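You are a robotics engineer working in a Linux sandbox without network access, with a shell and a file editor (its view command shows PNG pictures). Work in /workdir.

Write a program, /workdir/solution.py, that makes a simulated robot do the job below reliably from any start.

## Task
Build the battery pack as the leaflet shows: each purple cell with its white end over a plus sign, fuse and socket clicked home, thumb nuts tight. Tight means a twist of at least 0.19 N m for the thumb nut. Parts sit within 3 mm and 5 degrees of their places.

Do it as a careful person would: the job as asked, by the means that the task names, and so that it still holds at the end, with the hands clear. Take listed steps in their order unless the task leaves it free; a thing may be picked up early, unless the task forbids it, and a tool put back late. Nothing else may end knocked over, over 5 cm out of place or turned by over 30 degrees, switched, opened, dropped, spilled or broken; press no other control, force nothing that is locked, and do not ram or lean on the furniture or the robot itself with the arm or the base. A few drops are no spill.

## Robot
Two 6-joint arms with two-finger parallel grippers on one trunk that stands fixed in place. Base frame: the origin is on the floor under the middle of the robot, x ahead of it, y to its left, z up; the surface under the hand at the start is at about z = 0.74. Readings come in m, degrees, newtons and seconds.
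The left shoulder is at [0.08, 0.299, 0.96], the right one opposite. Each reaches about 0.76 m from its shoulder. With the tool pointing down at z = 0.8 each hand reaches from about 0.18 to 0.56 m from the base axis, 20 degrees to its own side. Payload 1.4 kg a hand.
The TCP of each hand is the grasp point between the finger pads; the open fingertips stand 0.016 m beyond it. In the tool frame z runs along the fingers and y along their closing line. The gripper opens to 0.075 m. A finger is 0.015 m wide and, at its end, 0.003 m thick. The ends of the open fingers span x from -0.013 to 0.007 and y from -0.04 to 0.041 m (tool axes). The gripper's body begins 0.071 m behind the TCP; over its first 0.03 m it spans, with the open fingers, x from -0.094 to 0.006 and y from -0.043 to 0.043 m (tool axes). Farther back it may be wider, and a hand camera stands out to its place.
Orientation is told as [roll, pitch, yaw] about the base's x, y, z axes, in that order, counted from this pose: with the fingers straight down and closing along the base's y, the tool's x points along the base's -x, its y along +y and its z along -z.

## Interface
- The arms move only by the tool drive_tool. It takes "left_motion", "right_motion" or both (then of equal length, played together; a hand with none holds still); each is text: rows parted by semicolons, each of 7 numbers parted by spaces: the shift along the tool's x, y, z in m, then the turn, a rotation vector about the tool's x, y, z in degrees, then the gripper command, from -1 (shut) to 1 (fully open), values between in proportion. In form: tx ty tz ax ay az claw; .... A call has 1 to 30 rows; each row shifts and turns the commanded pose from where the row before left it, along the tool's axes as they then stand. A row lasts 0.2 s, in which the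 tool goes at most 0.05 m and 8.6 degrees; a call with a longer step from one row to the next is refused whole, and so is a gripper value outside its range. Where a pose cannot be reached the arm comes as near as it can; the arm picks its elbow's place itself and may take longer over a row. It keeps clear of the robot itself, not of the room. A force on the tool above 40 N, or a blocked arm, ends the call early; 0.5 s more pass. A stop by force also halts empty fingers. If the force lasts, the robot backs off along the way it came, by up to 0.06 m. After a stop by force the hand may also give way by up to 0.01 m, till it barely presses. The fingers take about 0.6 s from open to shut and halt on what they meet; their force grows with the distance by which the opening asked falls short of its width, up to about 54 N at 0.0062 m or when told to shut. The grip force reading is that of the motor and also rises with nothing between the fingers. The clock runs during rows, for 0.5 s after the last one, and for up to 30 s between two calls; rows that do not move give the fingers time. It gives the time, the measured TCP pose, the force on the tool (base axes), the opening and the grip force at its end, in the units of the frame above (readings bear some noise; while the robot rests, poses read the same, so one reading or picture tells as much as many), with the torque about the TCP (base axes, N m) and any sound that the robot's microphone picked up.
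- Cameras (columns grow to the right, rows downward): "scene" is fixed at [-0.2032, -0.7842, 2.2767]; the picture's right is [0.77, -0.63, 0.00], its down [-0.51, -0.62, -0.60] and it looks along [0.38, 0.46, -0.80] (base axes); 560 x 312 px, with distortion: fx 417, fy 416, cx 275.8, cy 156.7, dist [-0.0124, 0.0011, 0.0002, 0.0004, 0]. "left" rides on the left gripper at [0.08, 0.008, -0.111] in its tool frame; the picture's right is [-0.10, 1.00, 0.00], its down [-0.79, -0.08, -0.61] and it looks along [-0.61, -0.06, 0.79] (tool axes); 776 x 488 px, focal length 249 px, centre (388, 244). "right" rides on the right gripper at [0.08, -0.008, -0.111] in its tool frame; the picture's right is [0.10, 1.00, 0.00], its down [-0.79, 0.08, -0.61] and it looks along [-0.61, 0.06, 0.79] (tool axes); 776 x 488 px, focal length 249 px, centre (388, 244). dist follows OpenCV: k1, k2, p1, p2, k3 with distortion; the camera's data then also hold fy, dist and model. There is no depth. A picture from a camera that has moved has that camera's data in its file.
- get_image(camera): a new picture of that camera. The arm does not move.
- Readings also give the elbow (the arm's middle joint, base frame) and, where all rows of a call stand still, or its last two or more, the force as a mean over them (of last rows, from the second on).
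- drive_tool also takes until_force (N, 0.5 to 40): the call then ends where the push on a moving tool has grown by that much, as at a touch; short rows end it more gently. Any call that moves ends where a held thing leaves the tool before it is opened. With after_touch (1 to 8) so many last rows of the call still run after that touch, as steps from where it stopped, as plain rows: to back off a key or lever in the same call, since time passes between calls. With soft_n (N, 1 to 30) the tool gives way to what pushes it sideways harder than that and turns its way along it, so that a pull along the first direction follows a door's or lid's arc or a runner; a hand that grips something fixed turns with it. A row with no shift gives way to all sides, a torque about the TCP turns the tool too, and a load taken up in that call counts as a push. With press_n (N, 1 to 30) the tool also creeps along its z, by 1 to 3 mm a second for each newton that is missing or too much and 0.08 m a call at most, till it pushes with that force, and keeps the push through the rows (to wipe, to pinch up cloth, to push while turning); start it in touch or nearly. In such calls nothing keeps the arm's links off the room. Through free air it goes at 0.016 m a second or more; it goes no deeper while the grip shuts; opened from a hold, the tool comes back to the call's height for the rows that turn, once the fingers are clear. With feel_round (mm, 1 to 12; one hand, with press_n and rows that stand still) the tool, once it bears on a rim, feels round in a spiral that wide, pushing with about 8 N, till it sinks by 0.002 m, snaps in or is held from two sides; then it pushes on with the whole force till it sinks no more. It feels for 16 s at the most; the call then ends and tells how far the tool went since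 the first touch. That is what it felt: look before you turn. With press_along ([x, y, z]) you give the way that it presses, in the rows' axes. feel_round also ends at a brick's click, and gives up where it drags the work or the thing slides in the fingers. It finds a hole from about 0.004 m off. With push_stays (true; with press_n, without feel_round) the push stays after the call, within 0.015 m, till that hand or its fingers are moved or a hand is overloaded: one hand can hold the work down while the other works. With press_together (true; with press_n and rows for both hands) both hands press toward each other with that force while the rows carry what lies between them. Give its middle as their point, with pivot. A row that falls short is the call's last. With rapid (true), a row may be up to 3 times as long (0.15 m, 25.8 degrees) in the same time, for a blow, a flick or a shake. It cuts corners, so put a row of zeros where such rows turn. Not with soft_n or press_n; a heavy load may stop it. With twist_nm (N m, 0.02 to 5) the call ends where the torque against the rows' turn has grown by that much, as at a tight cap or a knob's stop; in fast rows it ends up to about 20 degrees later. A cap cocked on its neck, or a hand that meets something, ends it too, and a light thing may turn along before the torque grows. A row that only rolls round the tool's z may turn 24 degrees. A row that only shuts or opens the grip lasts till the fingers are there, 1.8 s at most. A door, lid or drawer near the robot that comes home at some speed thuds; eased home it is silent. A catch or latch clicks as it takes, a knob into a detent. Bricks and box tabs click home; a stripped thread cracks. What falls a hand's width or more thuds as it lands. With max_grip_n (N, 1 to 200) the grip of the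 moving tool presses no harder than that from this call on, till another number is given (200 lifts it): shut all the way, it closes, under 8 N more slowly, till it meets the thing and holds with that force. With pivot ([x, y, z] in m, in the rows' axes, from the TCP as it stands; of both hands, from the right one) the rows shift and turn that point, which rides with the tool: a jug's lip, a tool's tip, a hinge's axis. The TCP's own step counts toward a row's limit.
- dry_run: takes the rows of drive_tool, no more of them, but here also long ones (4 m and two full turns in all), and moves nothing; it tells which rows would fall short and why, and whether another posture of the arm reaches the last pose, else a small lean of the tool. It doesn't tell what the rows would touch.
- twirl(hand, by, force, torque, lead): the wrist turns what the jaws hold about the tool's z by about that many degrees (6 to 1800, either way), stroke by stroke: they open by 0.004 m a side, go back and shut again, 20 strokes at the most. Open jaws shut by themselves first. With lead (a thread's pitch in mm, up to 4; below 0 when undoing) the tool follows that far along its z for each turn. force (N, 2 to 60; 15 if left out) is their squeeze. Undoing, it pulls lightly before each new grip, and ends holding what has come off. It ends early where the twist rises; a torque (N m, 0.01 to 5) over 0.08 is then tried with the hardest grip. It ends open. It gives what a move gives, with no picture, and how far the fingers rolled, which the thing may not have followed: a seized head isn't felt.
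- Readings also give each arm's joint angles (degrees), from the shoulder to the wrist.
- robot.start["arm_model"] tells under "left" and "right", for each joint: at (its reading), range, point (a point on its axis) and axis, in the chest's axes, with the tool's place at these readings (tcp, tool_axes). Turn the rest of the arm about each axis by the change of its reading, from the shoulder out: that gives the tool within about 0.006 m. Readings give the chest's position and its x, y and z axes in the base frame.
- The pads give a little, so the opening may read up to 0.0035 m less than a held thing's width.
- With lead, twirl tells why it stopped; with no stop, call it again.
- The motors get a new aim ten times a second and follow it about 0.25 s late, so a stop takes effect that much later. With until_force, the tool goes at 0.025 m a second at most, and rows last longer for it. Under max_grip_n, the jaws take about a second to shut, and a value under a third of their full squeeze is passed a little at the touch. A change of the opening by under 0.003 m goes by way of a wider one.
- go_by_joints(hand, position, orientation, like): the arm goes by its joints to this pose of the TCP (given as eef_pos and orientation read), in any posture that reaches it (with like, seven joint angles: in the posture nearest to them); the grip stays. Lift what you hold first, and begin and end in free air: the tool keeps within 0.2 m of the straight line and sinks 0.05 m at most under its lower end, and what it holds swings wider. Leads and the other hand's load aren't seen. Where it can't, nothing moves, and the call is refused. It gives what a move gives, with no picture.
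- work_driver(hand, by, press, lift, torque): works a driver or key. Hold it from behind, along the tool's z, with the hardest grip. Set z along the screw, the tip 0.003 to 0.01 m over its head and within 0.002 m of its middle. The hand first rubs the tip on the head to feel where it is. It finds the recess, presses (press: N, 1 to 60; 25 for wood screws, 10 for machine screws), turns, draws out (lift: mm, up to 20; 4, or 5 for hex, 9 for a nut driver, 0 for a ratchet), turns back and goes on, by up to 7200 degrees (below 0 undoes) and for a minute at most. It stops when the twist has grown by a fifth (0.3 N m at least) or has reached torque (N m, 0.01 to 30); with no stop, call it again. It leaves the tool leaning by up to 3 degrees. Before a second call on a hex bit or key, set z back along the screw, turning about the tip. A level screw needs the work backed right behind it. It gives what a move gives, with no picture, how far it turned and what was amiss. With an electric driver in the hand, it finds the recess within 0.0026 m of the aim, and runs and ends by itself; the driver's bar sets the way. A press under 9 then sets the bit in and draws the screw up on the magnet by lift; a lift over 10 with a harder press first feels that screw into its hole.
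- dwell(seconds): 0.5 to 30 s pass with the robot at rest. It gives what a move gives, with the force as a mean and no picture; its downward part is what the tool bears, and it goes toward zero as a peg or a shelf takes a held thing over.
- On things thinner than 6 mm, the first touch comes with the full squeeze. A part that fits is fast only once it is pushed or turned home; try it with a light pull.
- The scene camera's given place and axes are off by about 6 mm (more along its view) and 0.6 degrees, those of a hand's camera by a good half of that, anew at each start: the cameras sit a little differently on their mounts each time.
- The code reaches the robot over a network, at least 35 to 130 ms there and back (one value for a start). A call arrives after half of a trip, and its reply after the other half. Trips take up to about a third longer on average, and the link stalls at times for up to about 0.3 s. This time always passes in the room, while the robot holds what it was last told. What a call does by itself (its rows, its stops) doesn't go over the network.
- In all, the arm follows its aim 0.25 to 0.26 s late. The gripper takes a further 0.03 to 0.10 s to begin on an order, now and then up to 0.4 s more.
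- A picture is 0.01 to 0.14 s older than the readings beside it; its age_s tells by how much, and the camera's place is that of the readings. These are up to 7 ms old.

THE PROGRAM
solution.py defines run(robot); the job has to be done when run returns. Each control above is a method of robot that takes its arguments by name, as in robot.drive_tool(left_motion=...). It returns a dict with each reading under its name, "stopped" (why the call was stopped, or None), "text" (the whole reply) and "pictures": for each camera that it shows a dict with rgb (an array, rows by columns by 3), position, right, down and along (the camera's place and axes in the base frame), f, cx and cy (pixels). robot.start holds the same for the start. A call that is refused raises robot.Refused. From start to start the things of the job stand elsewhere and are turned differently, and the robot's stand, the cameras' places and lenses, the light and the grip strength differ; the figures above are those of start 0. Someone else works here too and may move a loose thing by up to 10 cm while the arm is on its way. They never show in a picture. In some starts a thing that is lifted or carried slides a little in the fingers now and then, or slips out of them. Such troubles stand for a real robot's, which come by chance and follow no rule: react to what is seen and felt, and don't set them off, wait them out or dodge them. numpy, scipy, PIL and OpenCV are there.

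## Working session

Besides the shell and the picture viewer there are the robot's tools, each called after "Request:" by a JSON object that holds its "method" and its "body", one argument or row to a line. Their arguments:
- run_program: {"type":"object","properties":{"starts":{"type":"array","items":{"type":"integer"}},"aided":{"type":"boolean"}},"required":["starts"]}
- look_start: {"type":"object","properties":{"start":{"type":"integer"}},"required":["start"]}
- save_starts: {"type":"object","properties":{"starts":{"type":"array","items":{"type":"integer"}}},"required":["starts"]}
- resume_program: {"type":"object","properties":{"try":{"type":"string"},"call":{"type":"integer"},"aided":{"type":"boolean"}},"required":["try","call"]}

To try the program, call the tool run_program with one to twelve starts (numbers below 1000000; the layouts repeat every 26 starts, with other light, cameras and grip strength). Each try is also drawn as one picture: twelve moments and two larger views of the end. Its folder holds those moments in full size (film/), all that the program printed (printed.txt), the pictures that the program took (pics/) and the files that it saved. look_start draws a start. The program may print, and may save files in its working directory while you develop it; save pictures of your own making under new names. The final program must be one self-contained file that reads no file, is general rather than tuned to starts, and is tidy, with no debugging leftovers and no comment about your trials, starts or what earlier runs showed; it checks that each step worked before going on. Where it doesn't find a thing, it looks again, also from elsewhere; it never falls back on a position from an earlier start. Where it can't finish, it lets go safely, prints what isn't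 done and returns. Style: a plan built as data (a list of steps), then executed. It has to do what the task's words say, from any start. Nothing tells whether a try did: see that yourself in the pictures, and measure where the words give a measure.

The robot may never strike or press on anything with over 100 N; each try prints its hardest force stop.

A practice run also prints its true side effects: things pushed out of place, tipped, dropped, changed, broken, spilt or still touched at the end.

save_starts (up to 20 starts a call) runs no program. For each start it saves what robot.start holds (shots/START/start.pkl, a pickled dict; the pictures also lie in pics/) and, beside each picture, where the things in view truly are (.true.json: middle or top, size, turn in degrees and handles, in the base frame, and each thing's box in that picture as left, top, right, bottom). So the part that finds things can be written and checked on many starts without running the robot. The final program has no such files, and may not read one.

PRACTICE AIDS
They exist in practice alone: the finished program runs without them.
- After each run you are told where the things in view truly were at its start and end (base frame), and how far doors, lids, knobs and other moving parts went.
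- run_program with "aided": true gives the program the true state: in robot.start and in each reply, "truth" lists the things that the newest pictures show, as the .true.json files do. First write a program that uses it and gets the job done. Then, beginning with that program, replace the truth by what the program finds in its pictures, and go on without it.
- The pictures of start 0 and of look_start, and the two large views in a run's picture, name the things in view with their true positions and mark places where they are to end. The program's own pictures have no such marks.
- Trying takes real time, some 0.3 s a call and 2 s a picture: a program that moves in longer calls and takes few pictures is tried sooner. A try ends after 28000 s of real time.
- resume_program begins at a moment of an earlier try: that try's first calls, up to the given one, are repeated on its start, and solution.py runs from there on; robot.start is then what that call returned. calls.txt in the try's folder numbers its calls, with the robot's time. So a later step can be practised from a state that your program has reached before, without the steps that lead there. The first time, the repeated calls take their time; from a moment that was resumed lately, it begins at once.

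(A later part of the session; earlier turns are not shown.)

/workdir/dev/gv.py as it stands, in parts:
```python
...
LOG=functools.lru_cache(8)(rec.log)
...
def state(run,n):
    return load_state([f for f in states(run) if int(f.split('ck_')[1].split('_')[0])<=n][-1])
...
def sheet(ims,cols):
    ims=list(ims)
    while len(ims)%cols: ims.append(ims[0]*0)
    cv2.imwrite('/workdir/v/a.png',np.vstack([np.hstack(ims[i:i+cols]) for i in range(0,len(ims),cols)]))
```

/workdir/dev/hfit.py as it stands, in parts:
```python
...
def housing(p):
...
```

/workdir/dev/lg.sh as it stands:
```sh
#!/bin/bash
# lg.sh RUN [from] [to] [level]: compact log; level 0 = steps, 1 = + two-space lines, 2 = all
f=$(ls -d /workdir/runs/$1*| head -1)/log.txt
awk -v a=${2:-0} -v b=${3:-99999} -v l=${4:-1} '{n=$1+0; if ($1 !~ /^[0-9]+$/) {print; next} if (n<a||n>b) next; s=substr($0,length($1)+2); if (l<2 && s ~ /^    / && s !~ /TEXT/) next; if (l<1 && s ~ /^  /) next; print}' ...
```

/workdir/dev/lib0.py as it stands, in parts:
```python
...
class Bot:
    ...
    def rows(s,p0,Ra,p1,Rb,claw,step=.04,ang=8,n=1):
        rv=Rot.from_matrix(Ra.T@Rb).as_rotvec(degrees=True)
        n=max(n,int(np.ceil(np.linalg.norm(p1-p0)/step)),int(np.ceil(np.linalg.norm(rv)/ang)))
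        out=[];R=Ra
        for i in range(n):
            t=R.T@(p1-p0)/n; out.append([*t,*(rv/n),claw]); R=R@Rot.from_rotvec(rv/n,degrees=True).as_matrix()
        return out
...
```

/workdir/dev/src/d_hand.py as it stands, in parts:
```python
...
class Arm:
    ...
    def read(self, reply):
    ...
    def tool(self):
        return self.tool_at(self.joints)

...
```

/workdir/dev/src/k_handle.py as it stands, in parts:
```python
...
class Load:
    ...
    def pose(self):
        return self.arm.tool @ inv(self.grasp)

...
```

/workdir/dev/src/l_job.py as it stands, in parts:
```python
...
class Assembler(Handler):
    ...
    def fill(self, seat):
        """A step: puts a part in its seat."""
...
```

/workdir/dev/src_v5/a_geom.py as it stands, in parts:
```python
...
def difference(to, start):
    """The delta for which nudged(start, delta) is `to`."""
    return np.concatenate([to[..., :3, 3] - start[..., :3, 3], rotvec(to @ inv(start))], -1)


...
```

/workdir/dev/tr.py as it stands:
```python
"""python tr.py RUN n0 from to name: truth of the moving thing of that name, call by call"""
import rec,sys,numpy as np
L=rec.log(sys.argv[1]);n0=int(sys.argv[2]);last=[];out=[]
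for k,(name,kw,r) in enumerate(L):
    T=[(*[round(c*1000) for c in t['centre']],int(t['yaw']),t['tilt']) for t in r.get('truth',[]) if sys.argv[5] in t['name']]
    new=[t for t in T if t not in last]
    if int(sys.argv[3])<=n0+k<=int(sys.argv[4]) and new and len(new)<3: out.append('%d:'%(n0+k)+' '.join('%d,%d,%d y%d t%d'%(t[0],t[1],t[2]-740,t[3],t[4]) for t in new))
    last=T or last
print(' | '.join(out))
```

View /workdir/runs/036_start21/film/06_675s.png

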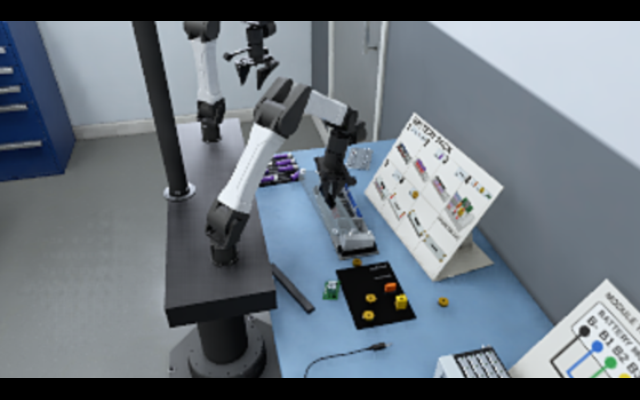

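```bash
cd /workdir/dev; python tr.py 036_start21 0 270 345 lid | head -50; grep -n "LID\b\|^LID\|STUDS" -A3 src/e_parts.py | head -70
```

```text
275:253,-51,19 y-79 t0 | 276:252,-52,47 y-79 t0 | 277:378,-71,90 y-84 t10 | 278:370,-71,78 y-84 t12 | 280:375,-71,86 y-84 t11 | 281:370,-71,78 y-84 t11 | 283:376,-71,87 y-84 t10 | 284:371,-71,78 y-84 t12 | 285:371,-71,77 y-84 t12 | 286:378,-71,87 y-84 t10 | 287:370,-71,77 y-84 t12 | 289:378,-71,88 y-83 t11 | 290:371,-71,77 y-84 t12 | 291:378,-71,87 y-83 t11 | 292:371,-71,78 y-84 t12 | 293:368,-70,74 y-83 t11 | 294:369,-70,74 y-83 t11 | 295:368,-71,73 y-83 t11 | 296:367,-70,71 y-82 t13 | 297:365,-70,67 y-82 t12 | 301:365,-70,66 y-82 t11 | 307:366,-70,68 y-82 t12 | 308:378,-70,88 y-83 t11 | 309:371,-70,78 y-83 t12 | 311:377,-70,87 y-83 t11 | 312:370,-70,77 y-83 t12 | 314:377,-71,87 y-83 t11 | 315:370,-70,77 y-83 t12 | 316:369,-70,77 y-83 t12 | 317:378,-71,88 y-83 t11 | 318:370,-70,78 y-83 t12 | 320:377,-71,88 y-83 t11 | 321:370,-70,78 y-84 t12 | 322:376,-71,88 y-84 t11 | 323:369,-70,78 y-84 t12 | 324:366,-71,73 y-83 t12 | 325:366,-70,73 y-83 t12 | 326:365,-70,70 y-83 t13 | 327:364,-70,70 y-83 t14 | 328:364,-70,68 y-83 t14 | 330:364,-70,67 y-83 t13 | 331:364,-70,68 y-82 t13 | 333:364,-70,67 y-82 t13 | 334:364,-70,67 y-82 t12 | 335:365,-70,67 y-82 t12 | 337:374,-70,80 y-82 t11 | 338:273,-83,63 y-91 t1 | 339:274,-82,47 y-91 t0 | 340:273,-83,46 y-91 t1 | 341:272,-87,63 y-86 t1 | 342:272,-86,46 y-86 t1 | 344:272,-86,19 y-86 t0
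10:STUDS = grid((27.25, -27.25), (144.1, -144.1))
11-
12-
13-def housing_shape():
--
36:    solids += [rod(2, stud, 2.95, (41.4, 59), "steel", 2) for stud in STUDS]
37-    for y in (-68.3, -120.6):
38-        solids += [rod(2, (31, y), 4.8, (FLOOR, 19.5), "plastic", 2), rod(2, (31, y), 1.8, (19.5, 27), "plastic", 0)]
39-    solids += [box((-32.4, 32.4), (y - 1.2, y + 1.2), (FLOOR, 17.4), "plastic", 5)
--
179:LID = Kind(
180-    "lid",
181-    [box((-7.1, 7.1), (-49.3, 49.3), (-2.2, 18.3), "ink", 3),
182-     *(box((-7, 7), (s * 49.3, s * 49.4), (-2.2, 16.8), "slate", 2) for s in (1, -1)),
183:     *(rod(2, stud, 7.1, (-6.5, -3), "white", 1.5) for stud in STUDS),
184:     *(rod(2, stud, 3.6, (-3, -2.9), "hole", 1.5) for stud in STUDS)],
185-    unseen=[box((-43.5, 43.5), (-157, 157), (-6.5, -3.2), "hole", 12),
186-            *(box((s * 40.5, s * 43.5), (-129, 129), (-18.5, -6.5), "hole", 12) for s in (1, -1))],
187-    twins=HALF_TURNS, holds=[(X, 16.5, 5, grid(0, (0, -18, 18, -36, 36), 8))])
```

```bash
cd /workdir/dev; ls /workdir/runs/036_start21/pics | head -5;  ls /workdir/runs/036_start21/pics | wc -l; cat > t2.py <<'E'
from gv import *
run='036_start21';L=LOG(run)
ims=[]
for n in (271,279,306,340):
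    r=rec.fill(run,L[n][2]);ims.append(np.array(r['pictures']['right']['rgb'])[...,::-1])
sheet(ims,2)
for n in (276,277):
    print(L[n][1])
E
python t2.py | cut -c1-1500
```

```text
000_left.json
000_left.png
000_right.json
000_right.png
000_scene.json
392
{'right_motion': '0.000324 0.000383 -0.002328 -0.063845 0.054026 -0.010809 -1.000000; 0.000370 0.000395 -0.004232 -0.054539 0.045434 -0.034518 -1.000000; 0.000418 0.000402 -0.005924 -0.041194 0.034152 -0.058305 -1.000000; 0.000347 0.000252 -0.006537 -0.001649 0.000200 -0.082472 -1.000000; 0.000358 0.000266 -0.006527 -0.004209 0.002355 -0.082427 -1.000000; 0.000255 0.000191 -0.004662 -0.002960 0.001635 -0.058865 -1.000000; 0.000153 0.000114 -0.002797 -0.001756 0.000961 -0.035315 -1.000000; 0.000053 0.000041 -0.000932 -0.000584 0.000318 -0.011763 -1.000000'}
{'right_motion': '0.000666 -0.003792 -0.000200 -0.164560 0.127235 0.294919 -1.000000; 0.001755 -0.012096 -0.002670 -0.180638 0.112432 0.882551 -1.000000; 0.003887 -0.020285 -0.005202 -0.180685 0.071779 1.465906 -1.000000; 0.007590 -0.028307 -0.008457 -0.066564 -0.058070 2.044467 -1.000000; 0.010262 -0.027542 -0.008175 -0.075209 -0.055518 2.038551 -1.000000; 0.012831 -0.026552 -0.007839 -0.083950 -0.053528 2.032408 -1.000000; 0.010580 -0.018295 -0.005369 -0.065351 -0.037316 1.447805 -1.000000; 0.006875 -0.010690 -0.003122 -0.041377 -0.022121 0.867142 -1.000000; 0.002371 -0.003511 -0.001019 -0.015271 -0.005808 0.288462 -1.000000'}
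```

View /workdir/v/a.png

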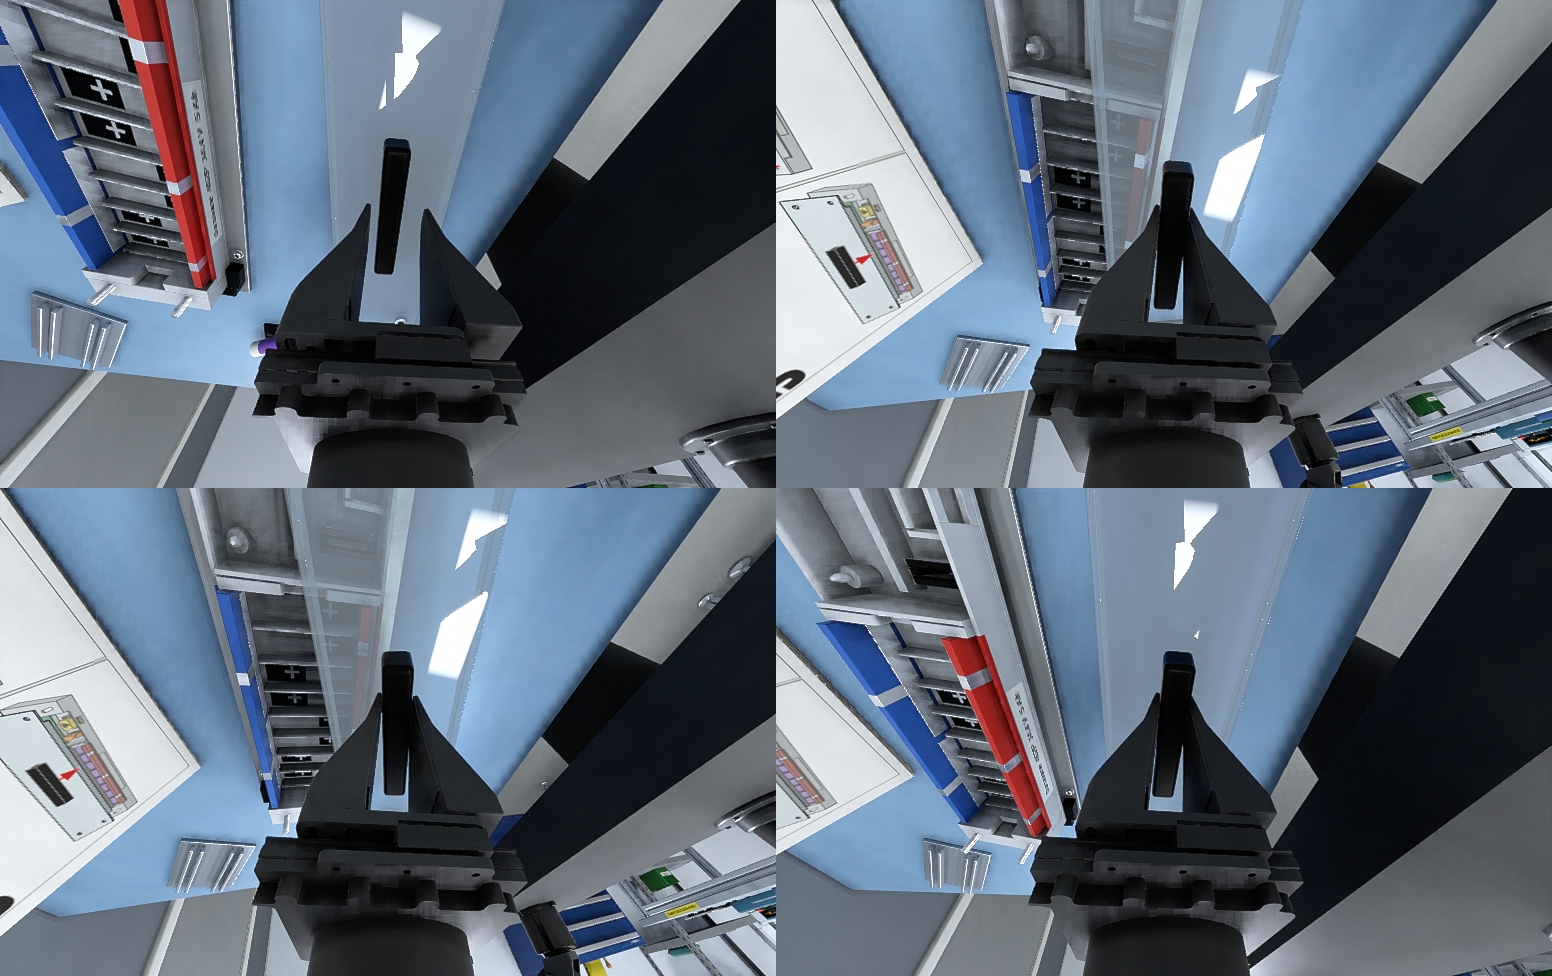

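```bash
cd /workdir/dev; cat src/i_survey.py; sed -n 1,95p src/g_scene.py; sed -n 296,335p src/k_handle.py
```

```text
from h_find import *  # dev

# ---------------------------------------------------------------- looking round

# Rows of places for the first look round: x, and how far the hand tips forward.
NEAR_ROWS = ((250, -8), (370, 0))
FAR_ROWS = ((470, 15), (520, 30))
WORK_DEPTH = 300.0
SWEEP_YS = {"left": (410, 200, 0), "right": (-500, -290, -90)}
INVENTORY = ({MAT: 1, TRAY: 1}, {BAR: 1, LID: 1},
             {RED_PLATE: 1, BLUE_PLATE: 1, CELL: 8, FUSE: 1, NUT: 4, SOCKET: 1, BOARD: 1})
JOINT_WEIGHTS = np.array([2, 1.5, 1, 1, 1, 0.7])


def spot_housing(views, hint=None):
    """The view that shows the housing best, and the fit to it."""
    area = ((300, -420), (720, 320)) if hint is None else (hint[:2, 3] - (110, 230), hint[:2, 3] + (110, 230))
    matches = [(*match, view) for view in views for match in
               Overhead([view], *area).search(HOUSING_PATTERN, np.arange(-20, 21, 2), 1, 0)]
    matches = [match[1:] for match in sorted(matches, key=lambda match: -match[0])[:4]]
    matches += [] if hint is None else [(hint, view) for view in best_views(views, hint[:3, 3], 2)]
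    fits = [(view, fit_housing(view, at, 0.75)) for at, view in matches]
    note("   spot", [(round(f.share, 2), f.count, f.pose[:3, 3].round()) for v, f in fits])  # dev
    fits = [(view, fit) for view, fit in fits if fit.share > 0.5 and fit.support > 150]
    return max(fits, key=lambda pair: pair[1].share * pair[1].support, default=None)


class Lookout:
    """Moves the arms about with empty hands, and keeps the scene true to what their cameras show."""

    def __init__(self, robot):
        self.arms = [Arm(robot, side) for side in ("left", "right")]
        self.scene, self.housing, self.working, self.area, self.farthest = Scene(), None, self.arms[1], None, np.inf

    def go(self, arm, joints, opening=FULL_GAP, points=None, skip=()):
        """Takes an arm to a joint pose, once the other arm is out of its way. The points are those that need room."""
        if self.working not in (None, arm):
            self.park()
        self.working = arm
        points = hand_points(opening) if points is None else points
        if arm.astray:
            arm.get_bearings()
        if opening > arm.opening + 5 and self.scene.clearance(arm.tool, points, skip)[0] < 8:
            arm.follow(self.scene.raised(arm, arm.goal, arm.tool[2, 3] + 40))
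        arm.opening = opening
        if not arm.follow(self.scene.way(arm, joints, points, skip), 36):
            raise Trouble("the %s arm was stopped on its way: %s" % (arm.side, arm.stopped))

    def park(self):
        arm = self.working
        if arm:
            self.go(arm, arm.joints_for(tool_pose((230, 470 * arm.sign, 230), 40 * arm.sign)))
            self.working = None

    def sweep(self, arm, rows, aside=0.0, ys=None):
        """Pictures from rows of places high above the bench; each is drawn back till it is in reach."""
        views = []
        for k, y in enumerate(np.add(ys or SWEEP_YS[arm.side], aside)):
            for x, forward in rows[::(-1) ** k]:
                yaw = 0.4 * heading((x, y) - arm.model.foot[:2])
                tools = np.array([tool_pose((min(x, self.farthest) - back, y, 190), yaw, forward)
                                  for back in range(0, 200, 10)])
                joints = arm.joints_for(tools)
                easy = (arm.model.slack(joints) > 6) & (self.scene.clearance(tools, hand_points(FULL_GAP)) > 0)
                if easy.any():
                    with contextlib.suppress(Trouble):
                        self.go(arm, joints[easy.argmax()], (75, 50, 25, 8)[len(views) % 4], hand_points(FULL_GAP))
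                        views.append(arm.look())
        return views

    def first_look(self, arm):
        """An arm's first pictures, and how well they tell its camera's seat."""
        views = self.sweep(arm, NEAR_ROWS)
        arm.balance, information = colour_balance(views), measure_mount(arm, views)
        for view in views:
            arm.situate(view)
        glimpse = Scene()
        glimpse.chart(views, 0)
        self.farthest = glimpse.corner[0] + WORK_DEPTH
        return views + self.sweep(arm, FAR_ROWS), information

    def first_sightings(self, views):
        """Each arm's best sight of the housing. One that has none looks again, where the other has seen it."""
        sightings = {arm: spot_housing([view for view in views if view.arm is arm]) for arm in self.arms}
        for aside, arm in itertools.product((0, -70, 70), self.arms[::-1]):
            if not sightings[arm]:
                hint = next((sighting[1].pose for sighting in sightings.values() if sighting), None)
                if hint is None:
                    more = self.sweep(arm, FAR_ROWS, aside or 35)
                else:
                    x, y = hint[:2, 3]
                    more = self.sweep(arm, ((x - 70, 0), (x - 15, 10)), aside, (y + 70 * arm.sign, y))
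                sightings[arm] = spot_housing(more, hint)
                views += more
        if not all(sightings.values()):
            raise Trouble("the housing was not found")
        return list(sightings.values())

    def circle_housing(self, arm, seen):
        """Pictures of the housing from postures as unlike as can be, to each other and to those seen from."""
        options = np.vstack([self.scene.viewpoints(arm, apply(self.housing.pose, (0, y, 15)),
                                                   [(40, 0, 70), (45, 0, 130), (50, 0, 200)])[0] for y in (-90, 0, 90)])
        chosen, views = [], []
        for _ in range(9):
            apart = np.linalg.norm((options[:, None] - (seen + chosen)) * JOINT_WEIGHTS, axis=2).min(1)
            chosen.append(options[apart.argmax()])
        while chosen:
            with contextlib.suppress(Trouble):
                self.go(arm, chosen.pop(np.abs(chosen - arm.joints).sum(1).argmin()))
                views.append(arm.look())
        return views

    def survey(self):
        """Calibrates the arms and finds all things. Gives the side of the plus sign in each of the cells' places."""
        views, mounts = zip(*map(self.first_look, self.arms))
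        views = sum(views, [])
        sightings = self.first_sightings(views)
        first = sightings[0][1].pose
        calibration = Calibration(self.arms, dict(zip(self.arms, mounts)),
                                  shift(*first[:2, 3], JIG_LIFT) @ turn(Z, heading(first[:3, 0])))
        for view, fit in sightings:
            calibration.add(view, fit)
        calibration.take(views)
        self.housing = Thing(CASE, calibration.housing)
        self.scene.things.append(self.housing)
        self.scene.chart(views, TALLEST_PART)
        self.area = (self.scene.corner[0] - 40, WHOLE_BENCH[0][1]), (self.housing.place[0] + 190, self.scene.corner[1] + 40)
        for arm in self.arms[::-1]:
            views += self.circle_housing(arm, [view.joints for view in views if view.arm is arm])
        calibration.take(views)
        self.housing.pose = calibration.housing
        log("H", self.housing.place, heading(self.housing.pose[:3, 0]), [(len(calibration.sightings[a]), np.sqrt((calibration.misses(a) ** 2).mean()).round(2), round(a.sharpness, 2)) for a in self.arms])  # dev
        overhead = Overhead(views, *self.area)
        for wanted in INVENTORY * 2:
            find(self.scene, overhead, wanted)
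        self.scene.things += [Thing(RACK, thing.pose) for thing in self.scene.things
                              if thing.kind in PLATES and thing.place[2] > 18]
        self.scene.chart(views, 0)
        log("found", len(self.scene.things), " ".join("%s%.2f" % (t.kind.name[:3], t.score) for t in self.scene.things))  # dev
        self.views = views  # dev
        dark = overhead.share((BLACK, DARK), 12)
        marks = apply(self.housing.pose, grid((22, 26, -22, -26), CELL_YS, 0)).reshape(2, 2, -1, 3)
        log("marks", dark[overhead.cells(marks)].mean(1).round(2).tolist())  # dev
        return np.where(np.subtract(*dark[overhead.cells(marks)].mean(1)) > 0, 1, -1)
from f_calib import *  # dev

# ---------------------------------------------------------------- the scene and ways through it

# The hands keep ahead of the robot's trunk and shoulders, and of the plate of its stand, which juts out over the bench.
STAND_X, STAND_UNDERSIDE, STAND_TOP, TRUNK_X = 166.0, 50.0, 128.0, 100.0
SHOULDER_X, SHOULDER_Y, SHOULDER_Z, SHOULDER_RADIUS = 60.0, 299.0, 262.0, 80.0
WHOLE_BENCH = (130, -750), (800, 520)
TALLEST_PART = 42.0
# The end of the wrist's motor, which sticks out ahead of the wrist.
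MOTOR_REACH, MOTOR_RADIUS = 62.0, 38.0


def behind_stand(eyes, places):
    """How far each line of sight passes behind the front edge of the stand's plate."""
    share = np.clip((STAND_TOP - places[..., 2]) / np.maximum(eyes[..., 2] - places[..., 2], 1), 0, 1)
    return STAND_X - places[..., 0] - share * (eyes[..., 0] - places[..., 0])


def off_stand(ahead, high):
    """How far points are clear of the stand's plate."""
    return np.maximum(ahead - STAND_X, np.maximum(high - STAND_TOP, STAND_UNDERSIDE - high))


def stand_room(arm, joints):
    """How far the hand is clear of the stand's plate by the readings; the robot halts by these."""
    tools = arm.model.forward(joints)
    return off_stand(*(tools[..., i, :3] @ HAND_HULL.T + tools[..., i, 3:] for i in (0, 2))).min(-1)


class Thing:
    """A thing on the bench. Its score tells how well it has been seen there; `sure`, that it needs no closer look.

    `tried` lists the tool poses with which it was to be taken so far."""

    def __init__(self, kind, at):
        self.kind, self.pose, self.score, self.sure, self.failures, self.tried = kind, at, 0.0, False, 0, []

    @property
    def place(self):
        return self.pose[:3, 3]

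    def bounds(self):
        middle = apply(self.pose, self.kind.body.bounds.mean(0))
        half = np.abs(self.pose[:3, :3]) @ self.kind.size / 2
        return middle - half, middle + half

    def distance(self, points):
        return self.kind.body.distance(apply(inv(self.pose), points))


class Scene:
    """What stands on the bench: things of known shape, and a map of the heights of all else."""

    def __init__(self):
        self.things, self.area, self.corner = [], None, None
        self.heights, self.wide_heights, self.bare = None, None, None

    def chart(self, views, least_height):
        """Maps the bench's edges, the tall things that stand around, and how far it is bare round each spot, parts aside."""
        def square(cells):
            return np.ones((cells, cells), np.uint8)

        overhead = Overhead(views, *WHOLE_BENCH, 5.0)
        heights = np.full((len(overhead.x), len(overhead.y)), 300, np.float32)
        for level, view in itertools.product((160, 120, 90, 60, 30, 0), views):
            bench = (overhead.layer(view, level) == BENCH).astype(np.uint8)
            heights[cv2.morphologyEx(bench, cv2.MORPH_OPEN, square(5)) > 0] = level
        heights[overhead.share((BLACK, PURPLE), 0) > 0.6] = 0
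        bare = (overhead.share((BENCH,), 0) > 0.6).astype(np.uint8)
        wide = cv2.morphologyEx(bare, cv2.MORPH_OPEN, square(4))
        front, left = np.flatnonzero(wide.sum(1) > 15)[0], np.flatnonzero(wide.sum(0) > 8)[-1]
        heights[:front + 8], heights[:, left - 6:] = 0, 0
        for thing in self.things:
            cells = np.column_stack(overhead.cells(apply(thing.pose, thing.kind.body.corners))[::-1])
            outline = cv2.convexHull(cells.astype(np.int32))
            cv2.fillConvexPoly(heights, outline, 0)
            if thing.kind.holds and not self.ground(thing.place):
                cv2.polylines(cv2.fillConvexPoly(bare, outline, 1), [outline], True, 1, 4)
        heights = cv2.morphologyEx(heights * (heights > 60), cv2.MORPH_OPEN, square(11))
        self.heights = np.maximum(cv2.morphologyEx(heights, cv2.MORPH_CLOSE, square(13)), least_height)
        self.wide_heights = cv2.dilate(self.heights, cv2.getStructuringElement(cv2.MORPH_ELLIPSE, (15, 15)))
        self.bare = overhead.step * cv2.distanceTransform(np.pad(bare[1:-1, 1:-1], 1), cv2.DIST_L2, 3)
        self.area, self.corner = Overhead([], *WHOLE_BENCH, overhead.step), (overhead.x[front], overhead.y[left])

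    def around(self, place, reach, skip=()):
        """The shapes and poses of the things near a place."""
        return [(thing.kind.shape, thing.pose) for thing in self.things
                if thing not in skip and thing.kind not in (MAT, TRAY)
                and np.linalg.norm(np.clip(place, *thing.bounds()) - place) < reach]

    def behind(self, thing, place, reach):
        """The same, for the things that may hide a thing at that place or show round it. The lid veils them all."""
        return [] if thing.kind is LID else self.around(place, reach, [thing])

    def let_go(self, opening, aside=None):
        """Opens the fingers, moves them aside if told to, and lifts them."""
        load, self.load = self.load, None
        load.thing.pose = inv(load.arm.error) @ load.pose
        load.arm.grip(opening)
        if aside is not None:
            load.arm.glide(shift(*aside) @ load.arm.meant, 3, until_force=GUARD_N)
        self.back_off(load.arm)

    def touch_down(self):
        """Lowers the load, if it is still held, till it meets what is under it."""
        load, arm = self.load, self.load.arm
        if arm.gap > 0.8:
            arm.glide(shift(z=-apply(arm.tool, load.points[:, :3])[:, 2].min()) @ arm.tool, 6, until_force=8)

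    def put_away(self, planned=None):
        """Leaves the load at a spare place: the planned one if it can; at the worst where it was."""
        def choose():
            station = Station(self.scene, [arm], load.grasps, poses, costs, LEAVING_MARGINS, [load.thing], leeway=0.7)
            return self.choose_release(station)[0]

        load, arm, kind = self.load, self.load.arm, self.load.thing.kind
        poses, costs = spare_places(self.scene, load.thing, load.pose, (load.pose if planned is None else planned)[:3, 3])
        was_easy = lies_level(load.thing) and not self.over_housing(load.thing.place)
        poses = np.r_[poses, load.thing.pose @ kind.twins]
        costs = np.r_[costs, np.full(len(kind.twins), 8 if was_easy else 25)]
        if planned is not None:
            poses, costs = np.r_[poses, [planned]], np.r_[costs, -6 - 12 * self.over_housing(planned[:3, 3])]
        at = choose()
        for _ in range(2):
            self.hover(arm, shift(z=HOVER) @ at @ load.grasp)
            load.check()
            view = arm.look()
            fit = load.measure(view, self.scene.behind(load.thing, at[:3, 3], 100))
            show("spare %.2f" % fit.score, view, load.pose[:3, 3], 20 + 0.5 * kind.size.max(), [(fit.edges[0], fit.pose)])  # dev
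            if max(spread(load.pose, shift(z=HOVER) @ at, kind.body.corners)) < 10:
                break
            at = choose()
        arm.glide(shift(z=-0.5) @ at @ load.grasp, 6, until_force=GUARD_N)
        self.let_go(min(load.width + 9, FULL_GAP))
```

```bash
cd /workdir/dev; cat > t3.py <<'E'
from gv import *
import glob,os
for run in sorted(os.path.basename(p) for p in glob.glob('/workdir/runs/03[36]_*')):
    L=LOG(run);aim={};out=[]
    def told(r,s):
        ax=Rotation.from_euler('xyz',r[s+'_orientation'],degrees=True).as_matrix();return pose(np.array(r[s+'_eef_pos'])*1e3,ax)@POINTING_DOWN
    for n,(name,kw,r) in enumerate(L):
        if n==0:
            aim={s:told(r,s) for s in('left','right')};continue
        if name=='go_by_joints':
            ax=Rotation.from_euler('xyz',kw['orientation'],degrees=True).as_matrix();aim[kw['hand']]=pose(np.array(kw['position'])*1e3,ax)@POINTING_DOWN
        if name!='drive_tool' or not isinstance(r,dict): continue
        s='left' if 'left_motion' in kw else 'right';rows=np.array([[float(v) for v in x.split()] for x in kw[s+'_motion'].split(';')])
        if aim[s] is None: continue
        for x in rows: aim[s]=aim[s]@pose(x[:3]*1e3,Rotation.from_rotvec(np.radians(x[3:6])).as_matrix())
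        if r['stopped'] or 'press_n' in kw: aim[s]=None;continue
        if len(kw)==1 and len(rows)<30 and np.linalg.norm(rows[:,:3],axis=1).max()>0.012:
            d=difference(told(r,s),aim[s]);out.append((np.linalg.norm(d[:3]),np.degrees(np.linalg.norm(d[3:])),n,np.linalg.norm(r[s+'_wrist_force'])))
    o=np.array(out);print(run,len(o),np.percentile(o[:,0],[50,90,99]).round(1),[tuple(np.round(x,0).astype(int).tolist()) for x in o[np.argsort(-o[:,0])[:5]]])
E
python t3.py
```

```text
033_start13 119 [3.4 7.5 9.7] [(10, 1, 495, 1), (10, 1, 375, 1), (9, 2, 271, 1), (9, 1, 497, 1), (9, 2, 465, 1)]
033_start14 135 [4.  6.8 9.3] [(114, 29, 441, 40), (10, 1, 479, 1), (9, 1, 578, 4), (8, 1, 481, 2), (8, 1, 549, 6)]
033_start15 28 [2.6 3.3 5.2] [(5, 1, 23, 2), (5, 1, 53, 5), (3, 1, 65, 4), (3, 1, 28, 4), (3, 1, 55, 3)]
033_start16 142 [3.2 5.3 8.6] [(10, 2, 1182, 5), (9, 2, 395, 2), (8, 1, 661, 4), (8, 0, 718, 2), (7, 1, 580, 3)]
033_start17 328 [3.4 7.2 9.7] [(10, 1, 1313, 3), (10, 1, 1145, 3), (10, 1, 1227, 6), (10, 1, 1241, 3), (10, 1, 1323, 5)]
033_start18 201 [3.3 5.6 8. ] [(33, 8, 869, 14), (18, 3, 866, 4), (8, 1, 489, 6), (8, 1, 759, 4), (8, 1, 681, 3)]
036_start19 65 [3.1 4.4 5.6] [(6, 1, 82, 4), (6, 1, 107, 1), (6, 1, 197, 5), (5, 1, 290, 3), (5, 1, 74, 6)]
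036_start21 91 [ 3.   4.7 51.6] [(58, 15, 577, 18), (51, 12, 356, 16), (36, 8, 466, 15), (34, 9, 277, 15), (9, 2, 715, 4)]
036_start22 69 [3.2 5.  6.7] [(7, 2, 83, 6), (6, 2, 173, 2), (6, 1, 24, 3), (6, 1, 174, 2), (6, 1, 18, 1)]
036_start23 71 [3.  5.2 6.8] [(7, 1, 255, 1), (7, 1, 229, 3), (6, 2, 207, 1), (6, 2, 51, 3), (5, 1, 223, 5)]
036_start24 88 [3.2 5.  6.7] [(7, 2, 280, 2), (7, 1, 24, 6), (6, 1, 76, 6), (6, 1, 74, 4), (5, 1, 277, 4)]
036_start25 65 [3.4 5.5 7. ] [(8, 1, 102, 5), (6, 1, 86, 4), (6, 1, 16, 2), (6, 1, 199, 4), (6, 1, 49, 5)]
```

```bash
cd /workdir/dev; W=190 ./lg.sh 033_start14 425 470 2 | head -60; echo; W=190 ./lg.sh 033_start18 855 880 2 | head -50; cat > t4.py <<'E'
from gv import *
np.set_printoptions(precision=1,suppress=True,linewidth=200)
for run,ns in (('033_start14',range(436,446)),('033_start18',range(862,872))):
    L=LOG(run);w=state(run,ns[0]);print('H',w.housing.place)
    for n in ns:
        name,kw,r=L[n]
        if name!='drive_tool': continue
        s='left' if 'left_motion' in kw else 'right';a=[x for x in w.arms if x.side==s][0]
        a.read(r);print(n,s,a.joints,a.tool[:3,3],a.force,a.moment,r['stopped'],len(kw[s+'_motion'].split(';')),a.gap)
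E
python t4.py | cut -c1-250
```

```text
425 housing 0.67 635 1 err [0.8 -0.4 1.6 0.1 0 -0.1]
425 seat 0.61 0.44 miss 1.10 0.11 [-0.4 0.9 0.1 0 0 0.3]
425 truth (([567., -81., 19]), 90.0, 0) seat [570.9 -94 18.8]
425 ===== cell 5 t 776 cpu 143
432 match cell 0.71 -> [0.75] [1.5 2.7 -0.7 0 0 -0.2]
432 plan first 0.03 last 4.12 direct 6.55
432 move cell [448 201 13] left w 18.40 open 32.40 skew 0.00 cost 0.46 joints [-16 28 114 8 -10 -19] direct
435 hover 0.79 0.70 104 [0.5 1.7 -0.2 0 0 0 ]
437 settle 1.47 1.61
438 down [-0.8 -0.9 -0.4 -0.1 0 -0.1] [-1.2 0 1.2]
439 gap 16.70 of 18.40
440 ways [inf, 1.2000000476837158, 0.4000000059604645] 0
442 stop r3l: the force on the tool passed its limit at 40 N (the readings are from after the stop)
442 TROUBLE the hand met something: stop r3l: the force on the tool passed its limit at 40 N (the readings are from after the stop)
447 held [0.49, 0.49, 0.64] 2 76 [0 -0.1 0.1 0.2 9 0.2] [0.1 0 0 0.2 9 0.2] gap 17.00
450 plan first 0.44 last 4.12 direct 7.12
450 move cell [575 70 9] left w 18.40 open 32.40 skew 0 cost 0.58 joints [-23 59 53 43 3 3] direct
453 hover 0.80 0.80 104 [-1.6 0.5 -0.9 0 0 -0.9]
455 settle 2.21 2.56
457 settle 0.86 0.81
458 down [-0.3 0.3 -2.1 -0.3 0.2 -0.2] [-3.6 0.9 0.8]
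459 gap 16.80 of 18.40
460 ways [inf, 0.8999999761581421, 0.4000000059604645] 0
463 housing 0.57 579 1 err [-1.5 -1.2 -0.3 -0.1 0 0 ]
463 held [0.7, 0.7, 0.71] 0 70 [-0.3 -0.1 0.6 0 0.6 -0.1] [0 0 0.1 0 0.4 -0.1] gap 16.80
463 line-up 2.45 0.85 release [-0.1 -4 8.5 0 0 0 ] 21.00
465 settle 1.52 1.69
466 housing 0.61 582 1 err [-1.6 -1 -0.9 0.1 0 0.1]
466 held [0.69, 0.69, 0.69] 0 70 [-0.1 0 0.3 0 0.2 0 ] [0.1 0 0 0 0.1 0 ] gap 16.80
466 line-up 1.33 1.09 release [-0.1 -4 8.5 0 0 0 ] 21.00
467 down 6.79 [0.5 0.5 -1.7 0.1 0.1 0.2] [-3.6 2.2 1 ]
468 down 0.00 [0.6 0 -1.1 0 0 0.1] [-1.1 1.4 0.4]
469 down 0.00 [2.2 0.7 0.6 0.1 -0.2 0.3] [3.7 -1.7 -1.8]
470 down 0.00 [3.1 -0.3 1.3 -0.4 -0.9 0.5] [-3.2 1.9 0.6]

856 hover 0.96 0.92 67 [-1.2 1.8 0.7 0 0 -1.3]
858 settle 0.48 0.38
859 down [0 -0.9 0.2 -0.1 0 0.1] [-1.5 0.8 1.7]
860 gap 25.10 of 24.00
863 again gap 24.10 of 24.00 [-0.8 -0.1 -1.6]
868 held [0.67, 0.24, 0.72] 0 67 [2.2 -0.2 -1.1 0.1 0.2 0 ] [1.6 -0.2 0 0.1 0.1 -0.1] gap 24.00
871 held [0.8, 0.8, 0.75] 0 66 [0.6 -0.1 -1 0.1 0.2 0 ] [0 0 0 0 0 -0] gap 24.00
872 stop r5r: the force on the tool passed its limit at 43 N (the readings are from after the stop)
873 REFUSED row 1 steps farther than a row can; nothing moved
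873 plan first 0.12 last 0.65 direct 1.54
873 move nut [465 -95 8] left w 24.00 open 38.00 skew 0.00 cost 0.54 joints [-40 64 42 52 26 55] direct
874 REFUSED row 1 steps farther than a row can; nothing moved
874 TROUBLE the right arm was stopped on its way: row 1 steps farther than a row can; nothing moved
874 plan first 0.24 last 0.65 direct 1.36
874 move nut [465 -95 8] left w 25.50 open 39.50 skew 0.00 cost 0.72 joints [-48 65 38 54 -18 -46] direct
875 REFUSED row 1 steps farther than a row can; nothing moved
875 TROUBLE the right arm was stopped on its way: row 1 steps farther than a row can; nothing moved
875 plan first 0.27 last 0.65 direct 1.09
875 move nut [465 -95 8] left w 24.00 open 38.00 skew 0.00 cost 0.38 joints [-48 64 40 53 -18 -46] direct
876 REFUSED row 1 steps farther than a row can; nothing moved
876 TROUBLE the right arm was stopped on its way: row 1 steps farther than a row can; nothing moved
876 STUCK the thumb nut 1 could not be put in
876 truth (([434., -144., 7]), -146.0, 180) seat [595.9 51.7 61.3]
876 ===== thumb nut 2 t 1596 cpu 361
877 REFUSED row 1 steps farther than a row can; nothing moved
877 TROUBLE the right arm was stopped on its way: row 1 steps farther than a row can; nothing moved
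878 REFUSED row 1 steps farther than a row can; nothing moved
878 TROUBLE the right arm was stopped on its way: row 1 steps farther than a row can; nothing moved
879 REFUSED row 1 steps farther than a row can; nothing moved
879 TROUBLE the right arm was stopped on its way: row 1 steps farther than a row can; nothing moved
880 REFUSED row 1 steps farther than a row can; nothing moved
880 TROUBLE the right arm was stopped on its way: row 1 steps farther than a row can; nothing moved
 File "/workdir/dev/main.py", line 46, in run
 w.park();print('done')
 ~~~~~~^^
 File "/workdir/dev/src/i_survey.py", line 51, in park
 self.go(arm, arm.joints_for(tool_pose((230, 470 * arm.sign, 230), 40 * arm.sign)))
 ~~~~~~~^^^^^^^^^^^^^^^^^^^^^^^^^^^^^^^^^^^^^^^^^^^^^^^^^^^^^^^^^^^^^^^^^^^^^^^^^^^
 File "/workdir/dev/src/i_survey.py", line 46, in go
 raise Trouble("the %s arm was stopped on its way: %s" % (arm.side, arm.stopped))
d_hand.Trouble: the right arm was stopped on its way: row 1 steps farther than a row can; nothing moved

H [ 570.  -145.5    2. ]
436 left [-16.1  22.4 112.9  14.1  -9.2 -19.3] [440.6 201.1  54.4] [-2.6 -0.1  0.9] [0. 0. 0.] None 5 32.0
437 left [-16.   25.2 113.7  10.8  -9.1 -19.2] [439.8 201.5  37.7] [-1.2  0.1  1.4] [ 0. -0.  0.] None 6 32.0
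438 left [-16.2  27.5 114.5   7.3  -9.3 -19.2] [440.3 200.8  24.8] [-1.2  0.   1.2] [-0.  0.  0.] None 6 32.0
439 left [-16.1  27.7 114.2   7.5  -9.3 -19.1] [441.2 200.9  24.9] [-2.9  0.9  1.9] [ 0.  0. -0.] None 1 16.7
440 left [-16.1  22.2 112.9  14.4  -9.3 -19.1] [440.2 201.6  55.6] [ 0.3 -0.5 -2.3] [ 0.  -0.1 -0. ] None 8 16.7
441 left [-36.2  57.7  50.5  38.3 -24.3 -28.4] [561.6  -6.5  61.1] [-9.6 33.9 18.6] [ 0.2  0.3 -0.7] None 14 17.1
442 left [-35.8  57.6  50.3  39.4 -26.4 -27.5] [563.7   4.5  63.2] [0.7 4.7 0.6] [ 0.   0.  -0.1] stopped in row 3 (left hand): the force on the tool passed its limit at 40 N (the readings are from after the stop); the commanded pose is now the measu
443 left [-36.6  55.8  47.6  42.8 -25.7 -28.4] [562.3  -7.6  90. ] [ 0.1  0.  -2. ] [ 0. -0.  0.] None 8 17.0
445 left [-23.2  49.6  62.5  35.2   2.3   2.5] [566.3  74.9  65.9] [0.  0.7 0.6] [0.  0.  0.1] None 10 17.0
H [566.4 -92.    2. ]
862 right [  4.8  64.5  38.6  76.7  23.4 104.3] [ 567.  -292.1   32. ] [-0.5 -0.2 -1.1] [-0. -0.  0.] None 5 37.900000000000006
863 right [  4.8  64.5  38.5  76.9  23.4 104.4] [ 566.7 -292.    32.1] [-0.4  1.1 -0.3] [-0. -0. -0.] None 1 24.1
864 right [  4.9  61.6  37.7  80.6  23.4 104.4] [ 563.8 -291.6   59.9] [ 0.  -0.4 -2.4] [ 0.  -0.   0.1] None 8 24.1
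865 right [ 39.8  59.7  40.7  87.   21.5 -55.8] [461.5 -96.8  99.2] [ 3.4  3.  -1.5] [-0. -0. -0.] None 30 24.1
866 right [ 42.1  60.9  44.   83.8  24.3 -64.9] [460.4 -87.8  81.4] [-0.1 -0.4  4.4] [0.2 0.1 0. ] None 4 24.0
867 right [ 42.1  61.9  44.7  83.8  27.  -64.9] [460.7 -95.1  76.4] [-6.3  4.2 22.2] [ 0.2 -0.2  0.1] None 6 24.0
869 right [ 41.5  62.1  42.7  85.2  24.5 -64.3] [461.  -93.8  77.8] [-5.  -2.8 13.3] [-0.  -0.2  0. ] None 5 24.0
870 right [ 42.   63.4  43.   85.2  26.9 -63.7] [459.7 -96.7  72.3] [-6.7  5.7 29.9] [ 0.2 -0.3  0.1] None 6 24.0
```

```bash
cd /workdir/dev; cat > t2.py <<'E'
from gv import *
run='033_start18';L=LOG(run)
ims=[]
for n in (856,868):
    r=rec.fill(run,L[n][2]);ims.append(np.array(r['pictures']['right']['rgb'])[...,::-1])
import glob
fs=sorted(glob.glob('/workdir/runs/033_start18/film/*'))
for f in fs[-2:]: ims.append(cv2.resize(cv2.imread(f),(776,488)))
sheet(ims,2)
E
python t2.py | cut -c1-1500; W=190 ./lg.sh 033_start18 840 856 2 | head
```

```text
840 match nut 0.62 -> [0.79] [-2.1 -0.6 2.6 -21 -5.3 -26.8]
840 plan first 0.11 last 0.65 direct 4.66
840 move nut [569 -298 11] right w 24.00 open 38.00 skew 0.00 cost 0.42 joints [7 57 56 55 5 -70] direct
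843 hover 0.58 0.34 72 [-1 1.2 0.2 0 0 0.7]
845 settle 0.49 0.71
846 down [-2.6 -0.3 6.2 0.1 0.7 0.2] [-5.7 -0.9 14.6]
847 TROUBLE the fingers don't get round the nut
853 match nut 0.79 -> [0.77] [0.2 -0.2 -0.1 -1.2 -0.1 -1.5]
853 plan first 0.13 last 0.65 direct 6.19
853 relay 6.03 then left 0.55 usable 282
```

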